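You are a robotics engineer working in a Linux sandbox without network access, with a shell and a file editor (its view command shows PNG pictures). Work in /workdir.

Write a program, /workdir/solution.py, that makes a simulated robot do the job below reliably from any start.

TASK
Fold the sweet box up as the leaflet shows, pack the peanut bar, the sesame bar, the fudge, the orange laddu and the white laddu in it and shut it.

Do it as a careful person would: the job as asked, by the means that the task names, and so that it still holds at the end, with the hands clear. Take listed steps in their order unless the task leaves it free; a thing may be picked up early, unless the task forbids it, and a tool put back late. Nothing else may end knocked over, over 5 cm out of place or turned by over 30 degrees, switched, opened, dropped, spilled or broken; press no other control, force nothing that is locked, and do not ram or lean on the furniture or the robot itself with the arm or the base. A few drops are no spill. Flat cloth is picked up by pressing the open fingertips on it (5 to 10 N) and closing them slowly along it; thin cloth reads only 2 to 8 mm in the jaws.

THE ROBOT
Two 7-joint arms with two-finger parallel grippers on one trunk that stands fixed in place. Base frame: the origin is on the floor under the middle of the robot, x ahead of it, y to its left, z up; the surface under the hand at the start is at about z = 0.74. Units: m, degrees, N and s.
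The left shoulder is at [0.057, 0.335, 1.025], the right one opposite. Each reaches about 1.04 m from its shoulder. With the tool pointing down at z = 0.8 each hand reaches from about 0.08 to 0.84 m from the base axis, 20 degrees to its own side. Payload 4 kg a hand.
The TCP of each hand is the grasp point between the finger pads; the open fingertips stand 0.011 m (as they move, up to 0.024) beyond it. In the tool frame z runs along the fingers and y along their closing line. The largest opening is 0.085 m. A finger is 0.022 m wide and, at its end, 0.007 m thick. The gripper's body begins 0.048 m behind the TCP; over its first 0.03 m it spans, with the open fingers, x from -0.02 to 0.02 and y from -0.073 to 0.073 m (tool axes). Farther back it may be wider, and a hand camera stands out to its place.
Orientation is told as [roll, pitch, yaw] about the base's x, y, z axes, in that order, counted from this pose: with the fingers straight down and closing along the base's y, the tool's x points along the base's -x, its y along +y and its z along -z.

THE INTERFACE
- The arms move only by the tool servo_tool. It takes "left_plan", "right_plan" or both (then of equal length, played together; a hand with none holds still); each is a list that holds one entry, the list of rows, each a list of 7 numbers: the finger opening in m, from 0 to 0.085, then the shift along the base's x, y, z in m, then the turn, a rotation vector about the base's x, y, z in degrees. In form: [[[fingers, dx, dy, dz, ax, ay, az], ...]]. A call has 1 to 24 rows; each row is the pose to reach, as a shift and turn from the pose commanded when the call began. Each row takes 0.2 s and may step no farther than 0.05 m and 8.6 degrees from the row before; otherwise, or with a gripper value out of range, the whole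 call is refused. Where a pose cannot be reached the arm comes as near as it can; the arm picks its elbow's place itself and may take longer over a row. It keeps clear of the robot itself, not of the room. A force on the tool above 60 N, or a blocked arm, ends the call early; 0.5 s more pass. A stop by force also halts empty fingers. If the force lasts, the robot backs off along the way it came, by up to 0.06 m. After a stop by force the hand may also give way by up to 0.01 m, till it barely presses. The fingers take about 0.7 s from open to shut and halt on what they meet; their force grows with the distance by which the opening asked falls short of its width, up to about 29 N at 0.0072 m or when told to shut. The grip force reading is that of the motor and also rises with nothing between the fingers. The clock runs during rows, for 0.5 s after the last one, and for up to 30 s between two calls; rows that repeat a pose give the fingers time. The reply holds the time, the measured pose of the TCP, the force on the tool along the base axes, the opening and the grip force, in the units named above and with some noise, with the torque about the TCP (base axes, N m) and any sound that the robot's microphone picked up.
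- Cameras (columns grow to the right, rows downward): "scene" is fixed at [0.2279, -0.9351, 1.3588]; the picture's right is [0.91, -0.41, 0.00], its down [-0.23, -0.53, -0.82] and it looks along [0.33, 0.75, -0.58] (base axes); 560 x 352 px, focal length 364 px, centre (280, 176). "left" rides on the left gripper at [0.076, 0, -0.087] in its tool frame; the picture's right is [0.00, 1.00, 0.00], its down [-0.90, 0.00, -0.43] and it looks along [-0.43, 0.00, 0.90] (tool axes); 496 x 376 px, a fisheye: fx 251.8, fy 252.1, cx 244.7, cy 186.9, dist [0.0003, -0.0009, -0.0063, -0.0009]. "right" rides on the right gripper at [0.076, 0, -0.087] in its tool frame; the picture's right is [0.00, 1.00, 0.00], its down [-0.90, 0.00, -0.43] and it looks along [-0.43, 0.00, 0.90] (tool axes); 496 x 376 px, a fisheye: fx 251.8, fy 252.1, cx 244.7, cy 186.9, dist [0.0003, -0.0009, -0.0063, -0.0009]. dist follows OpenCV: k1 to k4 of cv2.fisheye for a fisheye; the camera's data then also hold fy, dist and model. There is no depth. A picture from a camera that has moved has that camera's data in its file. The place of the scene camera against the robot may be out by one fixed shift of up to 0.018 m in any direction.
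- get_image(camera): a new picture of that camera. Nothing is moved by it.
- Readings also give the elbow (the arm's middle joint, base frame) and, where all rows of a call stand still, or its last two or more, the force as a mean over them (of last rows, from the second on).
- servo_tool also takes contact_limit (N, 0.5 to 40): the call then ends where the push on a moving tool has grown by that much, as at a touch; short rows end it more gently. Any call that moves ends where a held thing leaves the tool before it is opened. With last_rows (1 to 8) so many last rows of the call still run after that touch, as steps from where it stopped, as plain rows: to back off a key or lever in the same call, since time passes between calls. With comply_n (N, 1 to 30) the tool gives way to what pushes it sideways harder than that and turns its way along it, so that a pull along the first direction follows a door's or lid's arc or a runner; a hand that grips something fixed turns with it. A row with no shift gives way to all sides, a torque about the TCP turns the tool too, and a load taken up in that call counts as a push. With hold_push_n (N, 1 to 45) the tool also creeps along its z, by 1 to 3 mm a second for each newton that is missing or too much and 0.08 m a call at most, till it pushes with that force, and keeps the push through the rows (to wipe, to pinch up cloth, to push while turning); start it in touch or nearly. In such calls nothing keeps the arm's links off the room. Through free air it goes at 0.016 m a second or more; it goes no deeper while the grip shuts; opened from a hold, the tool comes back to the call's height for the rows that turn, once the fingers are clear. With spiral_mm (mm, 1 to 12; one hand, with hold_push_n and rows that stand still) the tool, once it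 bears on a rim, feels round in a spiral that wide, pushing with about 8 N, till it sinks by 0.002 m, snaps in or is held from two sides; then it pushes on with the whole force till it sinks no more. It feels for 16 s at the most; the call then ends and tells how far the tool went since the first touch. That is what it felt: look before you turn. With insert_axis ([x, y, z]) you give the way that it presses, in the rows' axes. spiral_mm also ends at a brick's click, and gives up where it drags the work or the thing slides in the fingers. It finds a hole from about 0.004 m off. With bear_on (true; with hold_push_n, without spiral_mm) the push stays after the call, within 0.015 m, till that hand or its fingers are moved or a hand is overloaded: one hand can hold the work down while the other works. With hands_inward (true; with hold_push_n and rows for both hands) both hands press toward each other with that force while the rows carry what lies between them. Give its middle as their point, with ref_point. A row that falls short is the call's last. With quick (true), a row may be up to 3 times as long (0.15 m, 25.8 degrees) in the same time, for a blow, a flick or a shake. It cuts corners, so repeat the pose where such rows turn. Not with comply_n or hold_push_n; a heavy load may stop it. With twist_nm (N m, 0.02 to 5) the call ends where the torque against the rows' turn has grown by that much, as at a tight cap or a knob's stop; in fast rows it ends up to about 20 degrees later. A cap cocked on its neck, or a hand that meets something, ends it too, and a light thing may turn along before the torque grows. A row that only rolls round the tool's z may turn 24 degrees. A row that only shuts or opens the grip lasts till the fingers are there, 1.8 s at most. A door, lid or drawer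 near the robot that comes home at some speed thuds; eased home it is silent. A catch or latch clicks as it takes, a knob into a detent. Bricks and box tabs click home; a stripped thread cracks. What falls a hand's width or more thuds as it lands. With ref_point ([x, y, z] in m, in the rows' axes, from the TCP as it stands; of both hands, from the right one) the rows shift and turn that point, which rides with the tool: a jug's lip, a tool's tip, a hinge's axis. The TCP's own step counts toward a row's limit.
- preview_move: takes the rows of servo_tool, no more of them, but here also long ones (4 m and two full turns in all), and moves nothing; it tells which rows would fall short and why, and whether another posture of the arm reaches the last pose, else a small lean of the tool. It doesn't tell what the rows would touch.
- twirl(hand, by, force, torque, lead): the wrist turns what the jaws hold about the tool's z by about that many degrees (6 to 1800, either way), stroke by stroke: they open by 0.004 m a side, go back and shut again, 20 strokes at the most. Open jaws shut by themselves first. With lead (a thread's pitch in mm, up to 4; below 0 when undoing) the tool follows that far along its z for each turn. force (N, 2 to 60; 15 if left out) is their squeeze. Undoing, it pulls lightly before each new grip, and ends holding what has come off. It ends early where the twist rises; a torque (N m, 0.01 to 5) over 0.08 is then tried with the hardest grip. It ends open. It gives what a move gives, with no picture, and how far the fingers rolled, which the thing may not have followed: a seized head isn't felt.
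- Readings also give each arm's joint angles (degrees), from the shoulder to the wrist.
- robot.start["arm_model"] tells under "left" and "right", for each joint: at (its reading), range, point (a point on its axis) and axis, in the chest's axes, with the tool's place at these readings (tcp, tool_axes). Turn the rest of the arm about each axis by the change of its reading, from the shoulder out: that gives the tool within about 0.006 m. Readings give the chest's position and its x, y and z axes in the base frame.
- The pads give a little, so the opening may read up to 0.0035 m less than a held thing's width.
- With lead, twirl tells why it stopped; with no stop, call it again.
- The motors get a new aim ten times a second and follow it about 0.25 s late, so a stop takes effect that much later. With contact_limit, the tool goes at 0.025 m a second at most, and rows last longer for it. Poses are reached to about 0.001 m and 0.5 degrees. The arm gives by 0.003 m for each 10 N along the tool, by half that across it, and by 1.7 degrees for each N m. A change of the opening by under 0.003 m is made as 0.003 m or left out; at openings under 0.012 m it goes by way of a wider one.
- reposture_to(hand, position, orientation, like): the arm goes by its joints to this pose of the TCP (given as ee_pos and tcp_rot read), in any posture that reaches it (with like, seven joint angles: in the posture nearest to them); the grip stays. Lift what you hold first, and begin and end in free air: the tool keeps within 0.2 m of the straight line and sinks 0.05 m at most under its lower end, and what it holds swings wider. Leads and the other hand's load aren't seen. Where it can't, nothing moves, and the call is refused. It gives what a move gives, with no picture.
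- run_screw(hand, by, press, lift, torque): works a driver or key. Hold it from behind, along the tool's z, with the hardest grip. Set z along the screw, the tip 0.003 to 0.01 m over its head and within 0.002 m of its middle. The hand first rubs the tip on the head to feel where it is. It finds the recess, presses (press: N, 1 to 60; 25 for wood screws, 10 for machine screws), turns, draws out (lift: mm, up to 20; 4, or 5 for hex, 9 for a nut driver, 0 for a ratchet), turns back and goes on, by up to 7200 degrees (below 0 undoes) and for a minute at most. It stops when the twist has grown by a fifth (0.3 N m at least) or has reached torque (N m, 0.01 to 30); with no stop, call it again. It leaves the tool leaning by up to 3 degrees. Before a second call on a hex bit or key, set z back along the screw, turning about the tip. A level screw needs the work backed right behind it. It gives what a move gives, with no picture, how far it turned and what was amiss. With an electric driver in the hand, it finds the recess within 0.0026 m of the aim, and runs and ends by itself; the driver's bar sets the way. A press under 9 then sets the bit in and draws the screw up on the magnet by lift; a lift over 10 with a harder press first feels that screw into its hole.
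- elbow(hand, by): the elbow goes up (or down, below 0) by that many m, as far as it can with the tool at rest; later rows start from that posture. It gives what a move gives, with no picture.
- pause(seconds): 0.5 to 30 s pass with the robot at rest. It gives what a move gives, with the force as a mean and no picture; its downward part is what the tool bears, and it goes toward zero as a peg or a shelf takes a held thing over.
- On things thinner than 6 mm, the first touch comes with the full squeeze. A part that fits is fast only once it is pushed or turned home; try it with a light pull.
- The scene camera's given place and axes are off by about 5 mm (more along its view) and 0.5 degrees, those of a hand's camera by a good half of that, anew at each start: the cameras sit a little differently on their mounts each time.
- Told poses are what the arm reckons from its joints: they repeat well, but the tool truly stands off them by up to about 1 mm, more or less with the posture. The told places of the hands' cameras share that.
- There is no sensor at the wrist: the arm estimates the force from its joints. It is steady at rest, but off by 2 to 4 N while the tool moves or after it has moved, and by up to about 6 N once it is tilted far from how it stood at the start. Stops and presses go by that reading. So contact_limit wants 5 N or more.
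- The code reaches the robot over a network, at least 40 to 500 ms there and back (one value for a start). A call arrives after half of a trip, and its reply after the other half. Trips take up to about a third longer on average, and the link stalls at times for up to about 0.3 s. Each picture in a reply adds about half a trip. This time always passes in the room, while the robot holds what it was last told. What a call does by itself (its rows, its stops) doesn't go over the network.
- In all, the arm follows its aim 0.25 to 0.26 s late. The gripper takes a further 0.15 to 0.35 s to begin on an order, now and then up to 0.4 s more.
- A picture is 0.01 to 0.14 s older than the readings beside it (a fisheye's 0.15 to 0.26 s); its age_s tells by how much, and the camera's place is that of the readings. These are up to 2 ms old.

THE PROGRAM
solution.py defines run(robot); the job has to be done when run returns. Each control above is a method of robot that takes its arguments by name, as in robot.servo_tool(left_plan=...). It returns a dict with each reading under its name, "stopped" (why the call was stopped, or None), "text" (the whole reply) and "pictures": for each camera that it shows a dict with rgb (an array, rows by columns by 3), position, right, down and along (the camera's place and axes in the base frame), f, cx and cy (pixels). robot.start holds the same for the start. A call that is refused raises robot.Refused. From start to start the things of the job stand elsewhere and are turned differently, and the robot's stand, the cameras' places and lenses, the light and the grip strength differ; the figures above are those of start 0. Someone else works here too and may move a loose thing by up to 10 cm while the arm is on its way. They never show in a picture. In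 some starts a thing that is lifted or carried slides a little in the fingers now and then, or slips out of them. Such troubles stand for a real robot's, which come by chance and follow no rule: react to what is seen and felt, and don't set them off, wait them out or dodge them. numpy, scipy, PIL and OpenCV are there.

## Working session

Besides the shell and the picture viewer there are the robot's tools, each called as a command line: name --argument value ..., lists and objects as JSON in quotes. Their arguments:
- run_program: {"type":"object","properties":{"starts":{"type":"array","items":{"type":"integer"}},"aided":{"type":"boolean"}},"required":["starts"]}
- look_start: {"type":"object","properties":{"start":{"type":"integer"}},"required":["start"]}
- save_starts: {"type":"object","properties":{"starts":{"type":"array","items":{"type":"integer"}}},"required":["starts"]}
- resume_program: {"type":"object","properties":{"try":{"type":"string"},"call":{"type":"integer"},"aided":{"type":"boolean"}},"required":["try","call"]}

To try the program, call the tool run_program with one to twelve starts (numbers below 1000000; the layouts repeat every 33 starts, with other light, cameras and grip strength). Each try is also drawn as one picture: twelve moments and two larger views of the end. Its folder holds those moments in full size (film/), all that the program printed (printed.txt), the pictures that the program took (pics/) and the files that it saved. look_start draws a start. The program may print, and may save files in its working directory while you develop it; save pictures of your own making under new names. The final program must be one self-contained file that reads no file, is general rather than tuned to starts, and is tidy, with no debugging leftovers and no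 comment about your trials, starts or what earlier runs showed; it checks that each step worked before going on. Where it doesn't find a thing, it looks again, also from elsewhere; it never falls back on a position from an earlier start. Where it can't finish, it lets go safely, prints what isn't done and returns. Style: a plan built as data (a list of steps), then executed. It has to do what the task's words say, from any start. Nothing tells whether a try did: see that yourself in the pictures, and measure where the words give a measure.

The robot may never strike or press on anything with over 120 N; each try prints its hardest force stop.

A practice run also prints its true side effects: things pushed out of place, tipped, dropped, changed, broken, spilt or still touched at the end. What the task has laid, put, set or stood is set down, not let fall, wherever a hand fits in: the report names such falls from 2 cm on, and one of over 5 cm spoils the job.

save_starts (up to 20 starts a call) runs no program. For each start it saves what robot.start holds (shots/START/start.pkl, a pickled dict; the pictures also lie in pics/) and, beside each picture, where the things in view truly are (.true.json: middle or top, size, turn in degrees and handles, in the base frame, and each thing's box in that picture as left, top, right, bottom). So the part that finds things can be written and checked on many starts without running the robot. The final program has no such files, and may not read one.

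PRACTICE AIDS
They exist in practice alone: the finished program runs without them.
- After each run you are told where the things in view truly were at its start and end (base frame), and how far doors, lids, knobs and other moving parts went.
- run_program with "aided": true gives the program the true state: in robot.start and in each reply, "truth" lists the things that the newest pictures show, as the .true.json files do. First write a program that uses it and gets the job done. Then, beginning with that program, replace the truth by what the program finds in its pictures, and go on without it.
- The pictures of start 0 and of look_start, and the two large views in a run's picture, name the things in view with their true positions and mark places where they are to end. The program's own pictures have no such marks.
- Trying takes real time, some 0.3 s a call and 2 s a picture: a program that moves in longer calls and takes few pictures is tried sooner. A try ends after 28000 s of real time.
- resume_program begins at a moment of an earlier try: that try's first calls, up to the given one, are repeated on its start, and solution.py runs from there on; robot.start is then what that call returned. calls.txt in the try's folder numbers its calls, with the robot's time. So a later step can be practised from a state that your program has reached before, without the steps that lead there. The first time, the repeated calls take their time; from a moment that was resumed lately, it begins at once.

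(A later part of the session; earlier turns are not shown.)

View /workdir/tmp/tray.png

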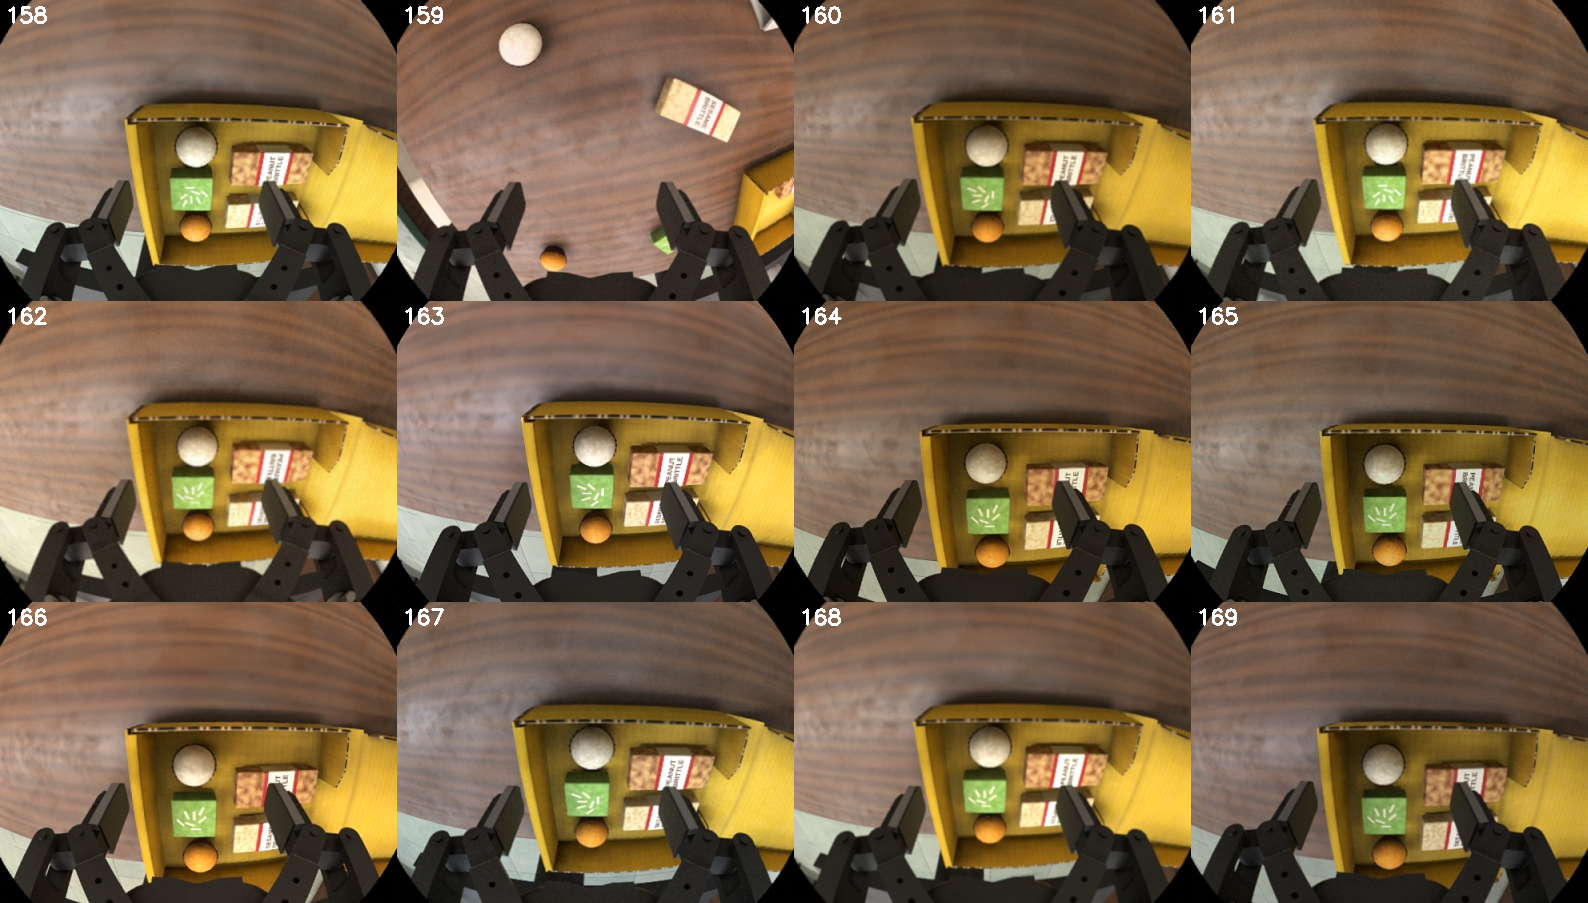

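View /workdir/tmp/end.png

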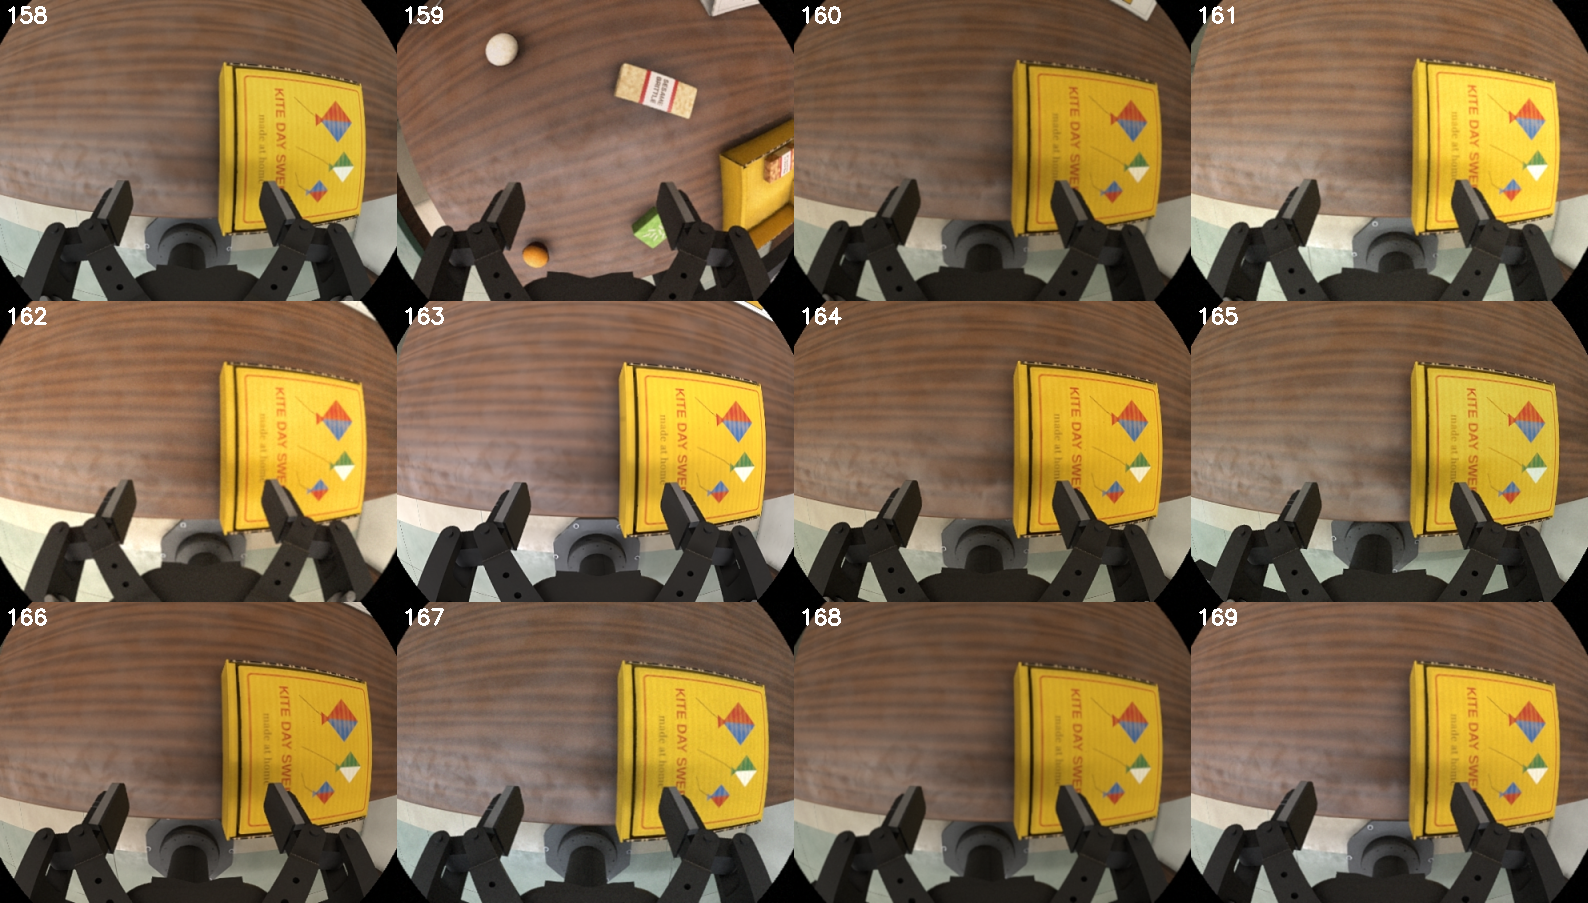

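```bash
cd /workdir && cat src/f_pack.py
```

```text
BY_THE_WALL = 50.0


class Job(Folder):
    """The steps that survey the table, lay the work out and pack the sweets."""

    def __init__(self, robot):
        super().__init__(robot)
        self.sweets = {}
        self.packed = {}
        self.trail = []
        self.awkward = set()
        self.bare = None
        self.laid_out = False

    def calibrate(self):
        """Finds the blank, and takes both cameras' errors from views of it from all round."""
        self.arms.get_ready()
        pictures = {hand: [self.picture(hand)] for hand in HANDS}

        def views():
            self.gain = {hand: colour_gain(hand, pictures[hand]) for hand in HANDS}
            return [View(hand, picture, self.gain[hand], self.errors[hand])
                    for hand in HANDS for picture in pictures[hand]]

        self.box = Box().sought_in(views())
        spots = {}
        for hand, y in (("left", 130), ("right", -220)):
            away = self.box.to_table(pose(0, y, 0))[:2] - SHOULDER[hand][:2]
            spots[hand] = SHOULDER[hand][:2] + away * min(1, 650 / np.linalg.norm(away))
        spots["right"][1] = min(spots["right"][1], spots["left"][1] - 300)
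        for yaw, z in ((0, 90), (90, 210), (180, 80)):
            self.travel(z, left=pose(*spots["left"], z, yaw, opening=OPEN),
                        right=pose(*spots["right"], z, -yaw, opening=OPEN))
            for hand in HANDS:
                pictures[hand].append(self.picture(hand))
        seen = views()
        self.box = Box().sought_in(seen)
        self.box.fit(seen, (25, 12), {})
        self.box.fit(seen, (10, 6, 3, 2), {}, self.errors)
        require(self.box.match > 0.6, "the blank isn't to be seen")

    def others(self, *names):
        """All sweets but these, as sure sightings."""
        return [(1.0, other, place) for other, place in self.sweets.items() if other not in names]

    def find_sweets(self):
        """Looks the table over until all sweets that aren't packed are found. Returns the views."""
        wanted = [name for name in SWEETS if name not in self.packed]
        views, found = [], self.others(*wanted)
        spots = [(540, 190), (730, 190), (540, 20), (560, 350), (780, 320), (700, 0), (450, 150)]
        for x, y in spots + [self.box.place[:2] - (40, 0)] * self.locked:
            self.travel(left=looking_at("left", x, y, 340))
            views.append(self.view("left"))
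            found += [seen for name in wanted for seen in sightings(views[-1:], name, (x + 60, y), 270)
                      if seen[2][0] > self.table_edge]
            places = sort_out(found)
            if len(views) > 1 and len(places) == len(SWEETS):
                self.sweets = places
                return views
        raise Trouble("not found: " + ", ".join(name for name in wanted if name not in places))

    def survey(self):
        """Finds the table's near edge, the sweets and the bare wood between them."""
        self.travel(left=looking_at("left", 540, 190, 340), right=looking_at("right", 420, -300, 330))
        views = [self.view(hand) for hand in HANDS]
        self.table_edge = near_edge(views)
        views += self.find_sweets()
        wood = np.max([sample(view.wood * view.clear, view.project(grid(MAP_XS, MAP_YS, 0))) for view in views], axis=0)
        self.bare = cv2.medianBlur(np.uint8((wood > 0.5) & (MAP_XS > self.table_edge)[:, None]), 5)
        x = min(self.table_edge + 108, 585)
        places = [np.array([x, y, 0]) for y in (-185, -200, -215)]
        self.work_place = min(places, key=lambda place: len(self.in_the_way(place)))

    def way_to(self, goal):
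        """The blank's places as it slides to the goal, turning about its middle."""
        middle = np.array([0, -80])
        start, end = (np.r_[placed(middle, place), place[2]] for place in (self.box.place, goal))
        count = int(np.max(np.abs(end - start) / (18, 18, 4))) + 2
        return [np.r_[placed(-middle, place), place[2]] for place in np.linspace(start, end, count)]

    def distance_to_work(self, goal):
        """A map of the distance to where the blank will slide and be folded."""
        free = np.ones(self.bare.shape, np.uint8)
        blank = [panel.outline for panel in PANELS.values()]
        finger = rectangle(14, 34) + (EDGES["front wall"].offset, 220)
        on_the_way = [(blank, place, 1) for place in self.way_to(goal)[1:]]
        for outlines, place, margin in on_the_way + [(blank + [finger], goal, 10)]:
            for outline in outlines:
                corners = np.int32(np.round((placed(outline, place) - (MAP_XS[0], MAP_YS[0]))[:, ::-1] / 4))
                cv2.fillPoly(free, [corners], 0)
                cv2.polylines(free, [corners], True, 0, margin)
        return 4 * cv2.distanceTransform(free, cv2.DIST_L2, 5)

    def distance_to_tray(self):
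        """A map of the distance to the tray and its open lid."""
        x, y = np.moveaxis(self.box.local(grid(MAP_XS, MAP_YS, 0)[..., :2]), -1, 0)
        return np.maximum(np.abs(x), y) - WALL_Y - 20

    def in_the_way(self, goal):
        distance = self.distance_to_work(goal)
        return [name for name, place in self.sweets.items() if np.min(sample(
            distance, (top_points(name, place)[None, :, 1::-1] - (MAP_YS[0], MAP_XS[0])) / 4, 99)) < 1]

    def free_spot(self, name):
        """The nearest spot of the table that is known to have room for a sweet."""
        radius = np.linalg.norm(footprint(name, np.zeros(3)), axis=1).max()
        spots = grid(MAP_XS, MAP_YS, 0)[..., :2]
        room = np.minimum(4 * cv2.distanceTransform(self.bare, cv2.DIST_L2, 5),
                          self.distance_to_tray() if self.locked else self.distance_to_work(self.work_place))
        for other, place in self.sweets.items():
            if other != name:
                room = np.minimum(room, np.linalg.norm(spots - place[:2], axis=2) - SWEETS[other].length / 2)
        room[np.linalg.norm(spots - SHOULDER["left"][:2], axis=2) > 690] = 0
        cost = np.linalg.norm(spots - self.sweets[name][:2], axis=2) + 8 * np.maximum(radius + 30 - room, 0)
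        usable = room > radius + 8
        require(usable.any(), f"there is no room for the {name}")
        return spots[usable][np.argmin(cost[usable])]

    def sure_spot(self, name):
        """A free spot that has just been looked at, since other sweets may have been moved there."""
        for _ in range(3):
            spot = self.free_spot(name)
            self.look_over(spot)
            if np.linalg.norm(self.free_spot(name) - spot) < 40:
                break
        return self.free_spot(name)

    def set_aside(self, name):
        """Moves a sweet to a free spot within easy reach, first drawing and turning one that lies crosswise far off."""
        for depth in (2.5, 3.2, 3.8, 4.2, 4.5, 4.5):
            self.find_again(name)
            spot = self.sure_spot(name)
            radial = bearing(spot - SHOULDER["left"][:2])
            grasp = self.choose_grasp(name, [np.r_[spot, radial + turn, 0, 0] for turn in (90, 45, 135, 0)], 0)
            if not grasp:
                self.nudge(name, depth)
            elif is_swayed(grasp.pick):
                self.swivel(name, grasp.pick)
            else:
                return self.carry(name, grasp)
        raise Trouble(f"the fingers don't get at the {name}")

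    def make_room(self):
        for _ in SWEETS:
            for name in self.in_the_way(self.work_place)[:1]:
                self.set_aside(name)

    def is_in_place(self, slack=1):
        return np.all(np.abs(self.box.place - self.work_place) / slack < (13, 12, 4.5))

    def drag_paths(self):
        """For each hand, the poses in which its fingertips go along with the blank to the work place."""
        places = self.way_to(self.work_place + (0, 0, 0.15 * (self.work_place - self.box.place)[2]))

        def path(hand, y, yaw, most_lean):
            x = np.clip(self.table_edge + 45 - placed((0, y), self.box.place)[0], 0, 70)
            touches = [pose(x, y, CARD + FINGER_HALF_WIDTH * sin(lean), yaw, lean * heading(yaw))
                       for lean in sweep(0, most_lean, 1)]
            return [first_in_reach(hand, [Box(place).to_table(q) for q in touches]) for place in places]

        return {"left": path("left", 60, 112 - min(self.box.place[2], 0), 40), "right": path("right", -230, -225, 16)}

    def lay_straight(self):
        """Slides the blank to the work place. The fingertips slip a little; those that go farther press harder."""
        for _ in range(7):
            self.travel(**{hand: at_height(path[0], TRAVEL_Z) for hand, path in self.drag_paths().items()})
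            require(self.look_around(), "the blank isn't where it was")
            if self.is_in_place():
                self.laid_out = True
                return
            paths = self.drag_paths()
            self.move(**{hand: [shifted(path[0], z=8)] for hand, path in paths.items()})
            lengths = {hand: max(np.linalg.norm((path[-1] - path[0])[:2]), 4) for hand, path in paths.items()}
            for hand, path in paths.items():
                slip = (path[-1] - path[0])[:2] * (0.08 + 4 / lengths[hand])
                depth = 3 + 6 * lengths[hand] / max(lengths.values())
                paths[hand] = [shifted(q, *(slip * k / (len(path) - 1)), -depth) for k, q in enumerate(path)]
            self.move(6, **{hand: path[:1] for hand, path in paths.items()})
            self.move(**paths)
            self.box.place = self.work_place.copy()
        raise Trouble("the blank doesn't slide into place")

    def draw_near(self):
        """Takes the tray by its front wall and draws it toward the sweets, where both hands reach the lid."""
        self.over(left=astride_front(93.3, 75, 35))
        self.look(*HANDS)
        tops = np.concatenate([top_points(name, place) for _, name, place in self.others(*self.packed)]
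                              + [np.zeros((0, 3))])
        ahead = tops[(np.abs(tops[:, 0] - self.work_place[0]) < 115) & (tops[:, 1] > self.box.place[1] + WALL_Y), 1]
        self.go(25, left=[astride_front(93.3, 25, 35)] + [astride_front(93.3, 25, 7)] * 4)
        tip = self.tip("left")
        require(7.5 < tip[6] < 12 and tip[2] < 32, "the front wall isn't between the fingers")
        x = min(self.work_place[0], self.table_edge + 95)
        self.work_place[:2] = x, np.min(ahead - 140, initial=at_arms_length(x, 675))
        self.box.place = self.work_place.copy()
        self.go(15, left=[astride_front(93.3, 25, 7)])
        self.go(25, left=[astride_front(93.3, 25, 35)] * 3 + [astride_front(93.3, TRAVEL_Z, 35)] * 2)
        self.look(*HANDS)

    def take_stock(self, after_trouble):
        """Readies the arms for a step; after trouble, also finds the box and brings it back if it has strayed."""
        if self.arms.is_twisted():
            self.let_go()
            self.arms.move({hand: [at_height(q, max(q[2], 230))] for hand, q in self.arms.aim.items()})
            self.arms.get_ready()
        if after_trouble and self.gain:
            self.find_box()
            if self.laid_out and not self.is_in_place(1 if not self.packed else 3):
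                if self.locked:
                    self.draw_near()
                else:
                    self.lay_straight()

    def view_over(self, spot, height):
        """The left hand's view of a spot of the table, from as nearly above as it reaches."""
        yaw = 180 + bearing(spot - SHOULDER["left"][:2])
        eyes = [eye_over(*(spot + short * heading(yaw)), height, yaw, tilt)
                for short, tilt in ((-25, 10), (0, 25), (20, 35), (50, 45), (120, 45))]
        self.travel(height - 110, left=first_in_reach("left", eyes))
        return self.view("left")

    def look_over(self, spot, name=None):
        """Takes in the loose sweets that lie round a spot. Returns whether the named one is among them."""
        views = [self.view_over(spot, 200)]
        found = [(sure if other in self.packed else 0.85, other, place) for sure, other, place in self.others(name)]
        for _, loose, last in self.others(*self.packed):
            found += [(score + 0.1 * (np.linalg.norm((place - last)[:2]) < 6), loose, place)
                      for score, _, place in sightings(views, loose, spot, 130)]
        places = sort_out(found)
        if name in places and SWEETS[name].shape != "ball":
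            places[name] = squared_up(views[0], SWEETS[name], places[name])
        self.sweets.update(places)
        return name in places

    def follow_trail(self, name):
        """Looks along the way on which a sweet was lost, at each spot from three sides, until it is seen lying flat."""
        for _ in range(12):
            if not self.trail:
                return
            spot = self.trail.pop()
            toward = bearing(SHOULDER["left"][:2] - spot)
            views = [self.view_over(spot + way, 230) for way in turned([(40, 70), (-10, 0), (40, -70)], toward)]
            found = self.others(name) + sightings(views, name, spot, 100, fallen=True)
            place = sort_out(found, FAINT_LIKENESS).get(name)
            if place is not None and np.linalg.norm(place[:2] - spot) > 30:
                self.trail.append(place[:2])
            elif name in sort_out(found, LEAST_IF_FALLEN):
                self.sweets[name], self.trail = place, []
                if any(place[3:] % 180):
                    self.lay_flat(name)

    def find_again(self, name):
        """Looks at a sweet from close above, following it if it has been moved or has fallen."""
        self.follow_trail(name)
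        for _ in range(4):
            last = self.sweets[name]
            if not self.look_over(last[:2], name):
                self.find_sweets()
            if np.linalg.norm((self.sweets[name] - last)[:2]) < 25:
                return
        raise Trouble(f"the {name} isn't to be seen")

    def sees(self, name):
        """Whether the left hand's camera sees the sweet where it should be."""
        place = self.sweets[name]
        return any(score > FAINT_LIKENESS and np.linalg.norm((seen - place)[:2]) < 13
                   for score, _, seen in sightings([self.view("left")], name, place, 12))

    def is_in_hand(self, name, lift):
        """Whether the sweet, rather than the card below, is seen so high over its place."""
        view, sweet = self.view("left"), SWEETS[name]
        inside = top_points(name, self.sweets[name]) + (0, 0, lift - sweet.height / 3)
        seen = tint_of(sample(view.rgb, view.project(inside)[None]))
        own, card = (np.linalg.norm(seen - tint_of(colour), axis=-1) for colour in (sweet.colour, CARD_COLOUR))
        return np.mean(own - card > TINT_SPREAD) < 0.3

    def is_over_tray(self, point, margin=0):
        return self.locked and np.abs(self.box.local(point[:2])).max() < WALL_Y + margin

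    def obstacles(self, name):
        """The top points of the box and of the other sweets."""
        rim = self.box.folded(RIM_PANEL, np.c_[RIM_POINT, np.full(len(RIM_POINT), CARD)])
        return np.concatenate([rim] + [top_points(other, place) for _, other, place in self.others(name)])

    def nudge(self, name, depth):
        """Draws a sweet under the fingertips away from the tray's walls, or else toward the left shoulder."""
        sweet, place, obstacles = SWEETS[name], self.sweets[name], self.obstacles(name)
        yaw = 180 + bearing(place[:2] - SHOULDER["left"][:2])

        def gap(way):
            return np.linalg.norm((top_points(name, place)[:, None] - obstacles)[..., :2] + way, axis=2).min()

        def is_clear(way):
            return gap(way) > min(8, 0.6 * np.linalg.norm(way)) and room_around(shifted(touch, *way), obstacles) > 4

        if self.is_over_tray(place, BY_THE_WALL):
            touch = pose(*place[:2], sweet.height + CARD * self.is_over_tray(place), yaw)
            ways = sorted(np.concatenate([circle(20), circle(35)]), key=gap, reverse=True)
        else:
            ends = placed([(0, side * (sweet.length - sweet.width) / 2) for side in (-1, 1)], place)
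            end = max(ends, key=heading(yaw).dot)
            touch = first_in_reach("left", [pose(*end, sweet.height + FINGER_HALF_WIDTH * sin(lean),
                                                 yaw, lean * heading(yaw)) for lean in (20, 35, 50, 60)])
            ways = [far * heading(yaw + turn) for far in (130, 90, 50) for turn in (0, -20, 20, -40, 40, -60, 60)]
        way = next((way for way in ways if all(is_clear(way * k) for k in sweep(0.2, 1, 0.2))), None)
        require(way is not None, f"the {name} is hemmed in")
        self.travel(left=shifted(touch, z=12))
        self.move(5, left=[shifted(touch, z=-depth)])
        self.move(15, left=[shifted(touch, *way, -depth)] * 2 + [shifted(touch, *way, 40)])

    def choose_grasp(self, name, goals, floor):
        """The best poses in which the left hand takes a sweet and sets it down at the first goal that it can.

        A hand that tilts far reaches farther, but holds too loosely for a lift into the tray. One that sways across
        its jaws can only turn a bar.
        """
        sweet, place, obstacles = SWEETS[name], self.sweets[name], self.obstacles(name)
        toward, present_yaw = SHOULDER["left"][:2] - place[:2], self.arms.aim["left"][3]
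        tilts = sweep(-25, 25, 12.5) if floor else sweep(-50, 50, 12.5)
        cramped = self.is_over_tray(place, BY_THE_WALL)
        sways = (0,) if floor or cramped or sweet.shape != "bar" else (0, 10)
        spares, least_room = ((10,), 4.5) if cramped else ((20, 10), 2)
        picks = []
        for turn, tilt, sway, spare in itertools.product(range(0, 360, SYMMETRY[sweet.shape]), tilts, sways, spares):
            yaw = (place[2] + 90 + turn + 15) % 360 - 15
            pick = around(sweet, place, CARD * self.is_over_tray(place) + sway / 4, yaw, tilt, spare)
            pick[4:6] += sway * heading(yaw + 90) * np.sign(toward @ heading(yaw + 90))
            if can_lift("left", pick):
                room = min(room_around(pick, obstacles), 12)
                if room > least_room:
                    picks.append((abs(tilt) + 15 * sway - spare - 6 * room, tilt, pick))
        for goal in goals:
            options = []
            for tilt, flip in itertools.product({tilt for _, tilt, _ in picks}, (90, 270)):
                yaw = (goal[2] + flip + 15) % 360 - 15
                put = around(sweet, goal, floor, yaw, tilt, 6)
                if can_lift("left", put) and room_around(put, obstacles) > 2:
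                    options += [(cost + 0.08 * (abs(pick[3] - present_yaw) + abs(yaw - pick[3])), pick, put)
                                for cost, pick_tilt, pick in picks if pick_tilt == tilt]
            if options:
                return Grasp(*min(options, key=lambda option: option[0])[1:], goal)
        return None

    def straddle(self, name, pick):
        """Lowers the open fingers on both sides of a sweet, if it still lies there."""
        self.travel(left=shifted(pick, z=36))
        behind_wall = self.is_over_tray(pick, BY_THE_WALL)
        require(behind_wall or self.sees(name), f"the {name} has been moved")
        require(not self.arms.move({"left": [pick]}, 12, contact_limit=8), f"the fingers came down on the {name}")

    def swivel(self, name, pick):
        """Turns a crosswise bar between the loose fingers, so that the hand can then tilt along it."""
        middle = self.sweets[name][:2]
        arcs = [[pose(*(middle + turned(pick[:2] - middle, turn)), pick[2], pick[3] + turn, turned(pick[4:6], turn),
                      SWEETS[name].width + 8) for turn in sweep(0, last, 10)] for last in (-50, 50)]
        arc = max(arcs, key=lambda arc: (can_lift("left", arc[-1]), arc[-1][4:6] @ (SHOULDER["left"][:2] - middle)))
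        opened = shifted(arc[-1], opening=pick[6])
        self.straddle(name, pick)
        self.move(20, left=[arc[0]] * 2 + arc + [opened] * 3 + [at_height(opened, TRAVEL_Z)])

    def close_on(self, sweet, pick):
        """Closes the fingers until they just bear on a sweet. Returns the opening asked."""
        for squeeze in SQUEEZES[sweet.shape]:
            opening = sweet.width - squeeze
            self.move(left=[pick] * 2 + [shifted(pick, opening=opening)] * 4)
            pads_give = self.arms.measured("left")[6] < sweet.width - 0.15
            if (0.9 if pads_give else 2.2) < self.arms.grip_force("left") < 8:
                return opening
        raise Trouble("the fingers get no gentle hold")

    def carry(self, name, grasp):
        """Picks a sweet up, carries it no higher than need be and sets it down; if the way is barred, puts it back."""
        pick, put, goal = grasp
        sweet = SWEETS[name]
        self.straddle(name, pick)
        grip = self.close_on(sweet, pick)
        path = [shifted(q, z=70 if self.is_over_tray(q, sweet.length / 2 + BY_THE_WALL) else 42, opening=grip)
                for q in spaced(pick, put, 30)]
        if self.arms.move({"left": [path[0], *path, path[-1]] + [shifted(put, z=30, opening=grip)] * 2}, 35):
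            put, goal = pick, self.sweets[name]
            self.travel(left=shifted(pick, z=30, opening=grip))
        self.sweets[name] = goal
        held = self.is_in_hand(name, 30)
        if held:
            self.arms.move({"left": [shifted(put, z=0.5, opening=grip)]}, 12, contact_limit=8)
        down = shifted(self.arms.aim["left"], opening=put[6])
        self.move(25, left=[down] * 3 + [at_height(down, 60), shifted(at_height(down, TRAVEL_Z), opening=OPEN)])
        if not (held and self.sees(name)):
            self.trail = list(spaced(pick[:2], put[:2], 120))
            self.find_again(name)
        require(held, f"the {name} has slipped out of the fingers")
        require(np.linalg.norm((self.sweets[name] - grasp.goal)[:2]) < 13, f"the {name} hasn't arrived")

    def lay_flat(self, name):
        """Takes a tipped sweet to a free spot, and there lowers it about its foot or tips it off its edge."""
        sweet, place = SWEETS[name], self.sweets[name]
        axes, foot = frame_of(sweet, place)
        self.trail = [place[:2]]
        spot = self.sure_spot(name)
        on_edge = abs(axes[0, 2]) > 0.8
        across, rising = axes[[2, 0] if on_edge else [0, 1]]
        rising *= np.sign(rising[2])
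        held = sweet._replace(width=sweet.height, length=sweet.width) if on_edge else sweet
        yaw, lever = (bearing(across) + 45) % 180 + 45, held.length - 23
        pick = pose(*(foot + axes[2] * sweet.height / 2 + rising * (lever - held.length / 2)), yaw,
                    opening=held.width + 22)
        self.travel(120, left=shifted(pick, z=45))
        require(not self.arms.move({"left": [pick]}, 12, contact_limit=8), f"the fingers came down on the {name}")
        grip = self.close_on(held, pick)
        if on_edge:
            put, onward = pose(*(spot + 30 * across[:2]), lever + 2, yaw, opening=grip), -across[:2]
            laying = [put] * 2 + [shifted(put, opening=45)] * 3 + [shifted(put, z=13, opening=45)]
            laying.append(shifted(put, *(60 * onward), 13, OPEN))
        else:
            onward = heading(yaw) * np.sign((rising - axes[2] / 5)[:2] @ heading(yaw))
            laying = [pose(*(spot + onward * (lever * cos(a) - held.length / 2)), lever * sin(a) + 6 * cos(a), yaw,
                           opening=grip) for a in sweep(90, 0, 10)]
            laying += [laying[-1]] + [shifted(laying[-1], opening=pick[6])] * 4
        self.travel(pick[2] + 65, left=shifted(laying[0], z=15))
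        self.trail.append(spot)
        self.move(10, left=laying)
        self.move(left=[at_height(laying[-1], 120)])

    def is_inside(self, name):
        """Whether a sweet lies in the tray, clear of where the wings and the flap come down."""
        outline = self.box.local(footprint(name, self.sweets[name]))
        return np.all((outline > (-82, -89)) & (outline < (82, 80)))

    def in_tray(self, slot):
        return np.r_[placed(slot[:2], self.box.place), slot[2] + self.box.place[2], 0, 0]

    def free_slots(self, name):
        """Places in the tray that are clear of the other sweets, the sweet's own first."""
        own = np.array(SWEETS[name].slot, float)
        slots = [own + way for way in itertools.product(range(-108, 109, 6), range(-108, 109, 6), (0, 45, -45, 90))]
        taken = np.concatenate([[(0, 0, 0)]] + [top_points(other, at) for _, other, at in self.others(name)])[:, :2]
        for slot in sorted(slots, key=lambda slot: np.linalg.norm((slot - own) / (1, 1, 1.5))):
            goal = self.in_tray(slot)
            apart = np.abs(turned(taken - goal[:2], -goal[2])) - (SWEETS[name].width / 2, SWEETS[name].length / 2)
            if np.all(np.abs(footprint(name, slot) + (0, 4)) < (76, 79)) and apart.max(axis=1).min() > 5:
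                yield goal

    def pack(self, name):
        """Lays a sweet in the tray, anew if it has fallen in; one that lies awkwardly is first set down nearer."""
        self.over(left=eye_over(10, 40, 200, 160, 15), right=pose(0, -277, 230, -180, opening=45))
        self.look(*HANDS)
        self.sweets.update({other: self.in_tray(slot) for other, slot in self.packed.items()})
        self.find_again(name)
        grasp = self.choose_grasp(name, itertools.islice(self.free_slots(name), 9), CARD)
        if not grasp and not (name in self.awkward and self.is_inside(name)):
            self.awkward.add(name)
            self.set_aside(name)
            self.find_again(name)
            grasp = self.choose_grasp(name, self.free_slots(name), CARD)
            require(grasp, f"the fingers don't get at the {name}")
        if grasp:
            self.carry(name, grasp)
        place = self.sweets[name]
        self.packed[name] = np.r_[self.box.local(place[:2]), place[2] - self.box.place[2]]


Step = namedtuple("Step", "what action arguments", defaults=[()])
PLAN = [
    Step("find the blank", Job.calibrate),
    Step("find the sweets", Job.survey),
    Step("clear the work place", Job.make_room),
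    Step("lay the blank straight", Job.lay_straight),
    Step("fold the near side up", Job.raise_panel, ("near side", 160, 78)),
    Step("fold the far side up", Job.raise_panel, ("far side", 160, 78)),
    Step("turn the near front ear in", Job.turn_ear, ("near front ear", RIGHT_ON_FLOOR, 180, (0, 10), 135, 50)),
    Step("turn the far front ear in", Job.turn_ear, ("far front ear", RIGHT_ON_FLOOR, 180, (-11, 15), 135, 50)),
    Step("fold the front wall up", Job.raise_front),
    Step("roll the inner wall in", Job.roll_in),
    Step("seat the tabs", Job.seat_tabs),
    Step("turn the near back ear in", Job.turn_ear, ("near back ear", LEFT_IN_TRAY, -180, (0, -10), 180, 82)),
    Step("turn the far back ear in", Job.turn_ear, ("far back ear", LEFT_IN_TRAY, -180, (0, -10), 180, 82)),
    Step("draw the tray nearer", Job.draw_near),
    Step("fold the back wall up", Job.raise_back),
    Step("rest the lid on the table", Job.rest_lid),
    Step("crease the near wing", Job.raise_panel, ("near wing", 172, 80)),
    Step("crease the far wing", Job.raise_panel, ("far wing", 172, 80)),
    Step("crease the flap", Job.raise_panel, ("flap", 108, 38)),
    Step("crease the near wing anew", Job.raise_panel, ("near wing", 172, 80)),
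    Step("lift the lid off the table", Job.lift_lid),
    *(Step("pack the " + name, Job.pack, (name,)) for name in SWEETS),
    Step("shut the lid", Job.shut_lid),
]
ATTEMPTS = 4


def carry_out(job, step):
    """Tries a step until its checks pass, letting go and looking anew in between."""
    for attempt in range(ATTEMPTS):
        try:
            job.take_stock(attempt > 0)
            step.action(job, *step.arguments)
            return True
        except (Trouble, job.robot.Refused, ValueError, IndexError, cv2.error) as trouble:
            print(f"{step.what}: {trouble}")
            job.let_go()
    return False


def run(robot):
    job = Job(robot)
    for number, step in enumerate(PLAN):
        if not carry_out(job, step):
            print("Not done: " + "; ".join(rest.what for rest in PLAN[number:]))
            return
    print("The box is folded, packed and shut.")
```

```bash
cd /workdir && cat src/dev.py && cat swlog.py && ./mk.py
```

```text
# ======================= development harness (not part of the final file)
import pickle,base64,zlib,sys,time,traceback
TN={'front wall':'front wall','wall top':'wall top','inner wall':'inner wall','back wall':'back wall','lid':'lid','flap':'lid flap'}
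for e_,t_ in (('near','right'),('far','left')): TN.update({e_+' side':t_+' side',e_+' front ear':t_+' front ear',e_+' back ear':t_+' back ear',e_+' wing':t_+' lid wing'})
def ab(n): return {'far wing':'fwi','near wing':'nwi'}.get(n) or ''.join(w[0] for w in n.split())
def trueplace(T):
    K={'front wall':(0,96.6),'back wall':(0,-96.6),'left side':(91.5,0),'right side':(-91.5,0)}; A=[];B=[]
    for t in T:
        if t['name']=='sweet box': A.append((0,0)); B.append(t['centre'][:2])
        elif t['name'][10:] in K: A.append(K[t['name'][10:]]); B.append(t['pivot'][:2])
    if len(A)<2: return None
    a=np.array(A)@[1,1j]; b=np.array(B)@[1,1j]*1000; r=np.sum((b-b.mean())*np.conj(a-a.mean())); r/=abs(r); o=b.mean()-r*a.mean()
    return np.array([o.real,o.imag,np.degrees(np.angle(r))])
Bench.felt=lambda j,h:np.r_[turned(j.arms.force(h)[:2],-j.box.place[2]),j.arms.force(h)[2]]
class Spy:
    def __init__(s,robot): s.r=robot; s.start=robot.start; s.Refused=robot.Refused; s.n=0; s.tp=np.zeros(3); s.A={}; np.set_printoptions(suppress=True); s.log=open('log.txt','w'); s.jl=open('joints.txt','w'); s.pics=[]; s.last=robot.start; s.job=None
    def p(s,*a): print(*a,file=s.log,flush=True)
    def servo_tool(s,**k):
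        r=s.last=s.r.servo_tool(**k); s.n+=1; j=s.job; j.arms.reading=r
        f=sys._getframe(1)
        while f.f_code.co_name in ('move','go','travel','over','feel_along','_faulty'): f=f.f_back
        print(s.n,f.f_code.co_name,*[f"{h[0]} {np.round(r[h+'_joint angles']).astype(int).tolist()} {np.round(j.arms.measured(h)[:6]).astype(int).tolist()}" for h in HANDS if h+'_plan' in k],file=s.jl,flush=True)
        o=f"  {s.n} {f.f_code.co_name}:{f.f_lineno-f.f_code.co_firstlineno} t{r['t']:.0f}"
        for h in HANDS:
            if h+'_plan' in k: q=j.tip(h); o+=f" {h[0].upper()}{q[0]:.0f},{q[1]:.0f},{q[2]:.0f}"+(f" w{q[6]:.1f} g{j.arms.grip_force(h):.0f}" if (j.arms.grip_force(h)>1 and q[6]>.3) or f.f_code.co_name in ('close_on','carry') else '')+(f" ask{k[h+'_plan'][0][-1][0]*1000:.1f}" if f.f_code.co_name=='carry' else '')
            F=j.felt(h)
            if np.abs(F).max()>2.5: o+=f" f{h[0]}("+' '.join(f'{x:.0f}' for x in F)+')'
            J=np.array(r[h+'_joint angles']); lim=np.abs(J-(0,0,0,73.5,0,0,0))>np.array([175,126,175,71.5,175,117,175])-4
            if h+'_plan' in k and (lim.any() or J[5]<8 or J[1]<8): s.p(f'!J {s.n}',h,*J.round().astype(int))
        A={t['name'][10:]:t['now'] for t in r.get('truth') or [] if 'now' in t}
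        for n in CREASES:
            if abs(A.get(TN[n],s.A.get(n,0))-s.A.get(n,0))>2.5: s.A[n]=A[TN[n]]; o+=f" *{ab(n)}{s.A[n]:.0f}"
        tp=trueplace(r.get('truth') or [])
        if tp is not None and np.any(np.abs(tp-s.tp)>(2.5,2.5,1.5)): o+=' *box'+','.join(f'{x:.0f}' for x in tp-j.box.place); s.tp=tp
        s.p(o)
        for l in r['text'].split('\n'):
            if not l.startswith(('t:','left_','right_','chest','stops so')) and 'joints allow' not in l: s.p(f'!! {s.n}',l[:170])
        return r
    def reposture_to(s,**k):
        r=s.last=s.r.reposture_to(**k); s.n+=1; s.p('!! reposture',r[k['hand']+'_joint angles'],r['stopped']); return r
    def get_image(s,camera):
        r=s.last=s.r.get_image(camera=camera); s.n+=1; j=s.job
        s.pics.append(dict(n=s.n,hand=camera,pic=r['pictures'][camera],truth=r.get('truth'),place=j.box.place.copy(),angle=dict(j.box.angle),step=s.step)); return r
def run(robot):
    spy=Spy(robot); job=spy.job=Job(spy); first=0; states={}
    HOLDS=[None,LEFT_ON_FLOOR,RIGHT_ON_FLOOR,LEFT_ON_LID,LEFT_IN_TRAY]
    if STATE:
        S=pickle.loads(zlib.decompress(base64.b64decode(STATE))); spy.n=S.pop('n'); w=S.pop('what'); first=[p.what for p in PLAN].index(w)
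        job.box.place=S.pop('place'); job.box.angle=S.pop('angle'); job.arms.aim=S.pop('aim'); job.arms.clicks=S.pop('clicks'); job.holding=HOLDS[S.pop('hold')]; job.__dict__.update(S); job.sweets={n:np.r_[p,0,0][:5] for n,p in job.sweets.items()}
    fit=Box.fit
    def logfit(b,views,reach,doubt,errors=None):
        r=fit(b,views,reach,doubt,errors)
        if reach[-1]<=3:
            T=spy.last.get('truth') or []; tp=trueplace(T); A={t['name'][10:]:t['now'] for t in T if 'now' in t}
            o=f" V{spy.n} {b.match:.2f} at {b.place.round(1)}"+(f" err {(b.place-tp).round(1)}" if tp is not None else '')
            for n in CREASES:
                a=b.angle[n]; t=A.get(TN[n])
                if n not in ("wall top","inner wall") and (abs(a-shown.get(n,0))>5 or (t is not None and abs(a-t)>5)): o+=f" {ab(n)}={a:.0f}"+(f"/{t:.0f}" if t is not None else ''); shown[n]=a
            spy.p(re.sub(' +',' ',o))
            if errors: spy.p(' V cal',*[e.round(1).tolist() for e in errors.values()])
        return r
    rows0=Arms.rows
    def rows(a,paths,step):
        R=rows0(a,paths,step)
        if sys._getframe(1).f_code.co_name=='move':
            g=min(gap_between(**{**a.aim,**r}) for r in R)
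            if g<0: spy.p(f'!G {spy.n+1} gap {g:.0f}')
        return R
    Arms.rows=rows
    shown={}; Box.fit=logfit
    so=sort_out
    def logsort(found,*a):
        P=so(found,*a); T={t['name']:t for t in spy.last.get('truth') or []}; o=f' S{spy.n}'
        for sc,n,p in found:
            if P.get(n) is p and sc!=1: o+=f" {n.split()[0]} {sc:.2f} "+(f"e{(p[:2]-np.array(T[n]['centre'][:2])*1000).round().tolist()}" if n in T else str(p.round().tolist()))
        spy.p(o.replace('.0,',',').replace('.0]',']')); return P
    globals()['sort_out']=logsort
    si=sightings
    def logsight(view,name,c,r,**a):
        S=si(view,name,c,r,**a); t={t['name']:t for t in spy.last.get('truth') or []}.get(name)
        if a: spy.p(f'DD  F{spy.n}',(f"true {(np.array(t['centre'][:2])*1000-c[:2]).round()} y{t['yaw']%180:.0f} t{t['tilt']} |" if t else '?'),*[f"{sc:.2f} {np.r_[p[:2]-(np.array(t['centre'][:2])*1000 if t else c[:2]),p[2]%180,p[3:]].round().astype(int).tolist()}".replace(', ',',') for sc,_,p in sorted(S,key=lambda s:-s[0])[:2] if sc>.5])
        if r<20: spy.p(f' A{spy.n}',*[f'{sc:.2f} {(p-c)[:2].round()}' for sc,_,p in S[:1]])
        return S
    globals()['sightings']=logsight
    to=tint_of; stash={}
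    def logto(c):
        r=to(c)
        if r.ndim==3: stash['seen']=r
        return r
    globals()['tint_of']=logto
    ih=Job.is_in_hand
    def logih(j,name,lift):
        r=ih(j,name,lift); own,ca=(np.linalg.norm(stash['seen']-to(k),axis=-1) for k in (SWEETS[name].colour,CARD_COLOUR))
        spy.p(f' H{spy.n} {name} {np.mean(own-ca>TINT_SPREAD):.2f}',*[round(t['centre'][2]*1000-740) for t in spy.last.get('truth') or [] if t['name']==name]); return r
    Job.is_in_hand=logih
    globals()['print']=lambda *a,**k:(__builtins__['print'] if isinstance(__builtins__,dict) else __builtins__.print)(*(a if k else ('XX',spy.n)+a+(() if sys.exc_info()[0] in (Trouble,None) else (traceback.format_exc()[-600:],))),**(k or dict(file=spy.log,flush=True)))
    lg=job.let_go
    def let_go(): spy.get_image('scene'); return lg() if ATTEMPTS>1 else None
    job.let_go=let_go
    try:
        for i,step in list(enumerate(PLAN))[first:]:
            S={k:v for k,v in job.__dict__.items() if k not in ('robot','arms','box','holding','let_go')}
            S.update(n=spy.n,what=step.what,place=job.box.place,angle=job.box.angle,aim=job.arms.aim,clicks=job.arms.clicks,hold=[h is job.holding for h in HOLDS].index(True))
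            states[i]=pickle.dumps(S); spy.step=i
            spy.p(f"== {i} {step.what} (call {spy.n}, t {job.arms.reading['t']:.0f})"+(f" edge {job.table_edge} work {job.work_place}" if i==2 else ''))
            if i==STOP: HOOK(job,spy); break
            if not carry_out(job,step): spy.p('XX FAILED'); break
        else: spy.p(f"== DONE t {job.arms.reading['t']:.0f}")
    except Exception: spy.p('XX',traceback.format_exc()[-900:])
    finally:
        pickle.dump(states,open('states.pkl','wb')); pickle.dump(dict(pics=spy.pics,gain=job.gain,errors=job.errors),open('out.pkl','wb'))
def HOOK(job,spy): pass
def TR(job,spy,tag=''):
    T=spy.last.get('truth') or []; tp=trueplace(T); A={t['name'][10:]:t['now'] for t in T if 'now' in t}
    spy.p(' T',tag,(tp-job.box.place).round(1) if tp is not None else '',*[f"{ab(n)}={A[TN[n]]:.0f}" for n in CREASES if abs(A.get(TN[n],0))>0.9]); return {n:A[TN[n]] for n in CREASES if TN[n] in A},tp
import sys,glob,pickle,re
for d in sorted(glob.glob(f'/workdir/runs/{sys.argv[1]}_*')):
    print('####',d[-8:]); P=pickle.load(open(d+'/out.pkl','rb'))['pics']; J={l.split()[0]:l for l in open(d+'/joints.txt')}; name=''
    for l in open(d+'/log.txt'):
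        if l.startswith('=='): name=' '.join(l.split()[4:6])
        if re.search(r'swivel|nudge:24|XX|!!.*reach|!J|DONE',l) or (len(sys.argv)>2 and re.search('close_on|carry:8',l)):
            o=l.rstrip()[:80]; n=l.split()[0]
            if n in J:
                o+=' '+J[n].split('] [')[1].split(']')[0]
                if 'close_on' not in l and 'carry' not in l:
                  for p in ([p for p in P if p['n']<int(n)][-1:]+[p for p in P if p['n']>int(n)][:1]):
                    o+=''.join(f" <{t['centre'][0]*1000:.0f},{t['centre'][1]*1000:.0f},{t['yaw']:.0f}>" for t in p['truth'] or [] if t['name']==name)
            print(o)
```

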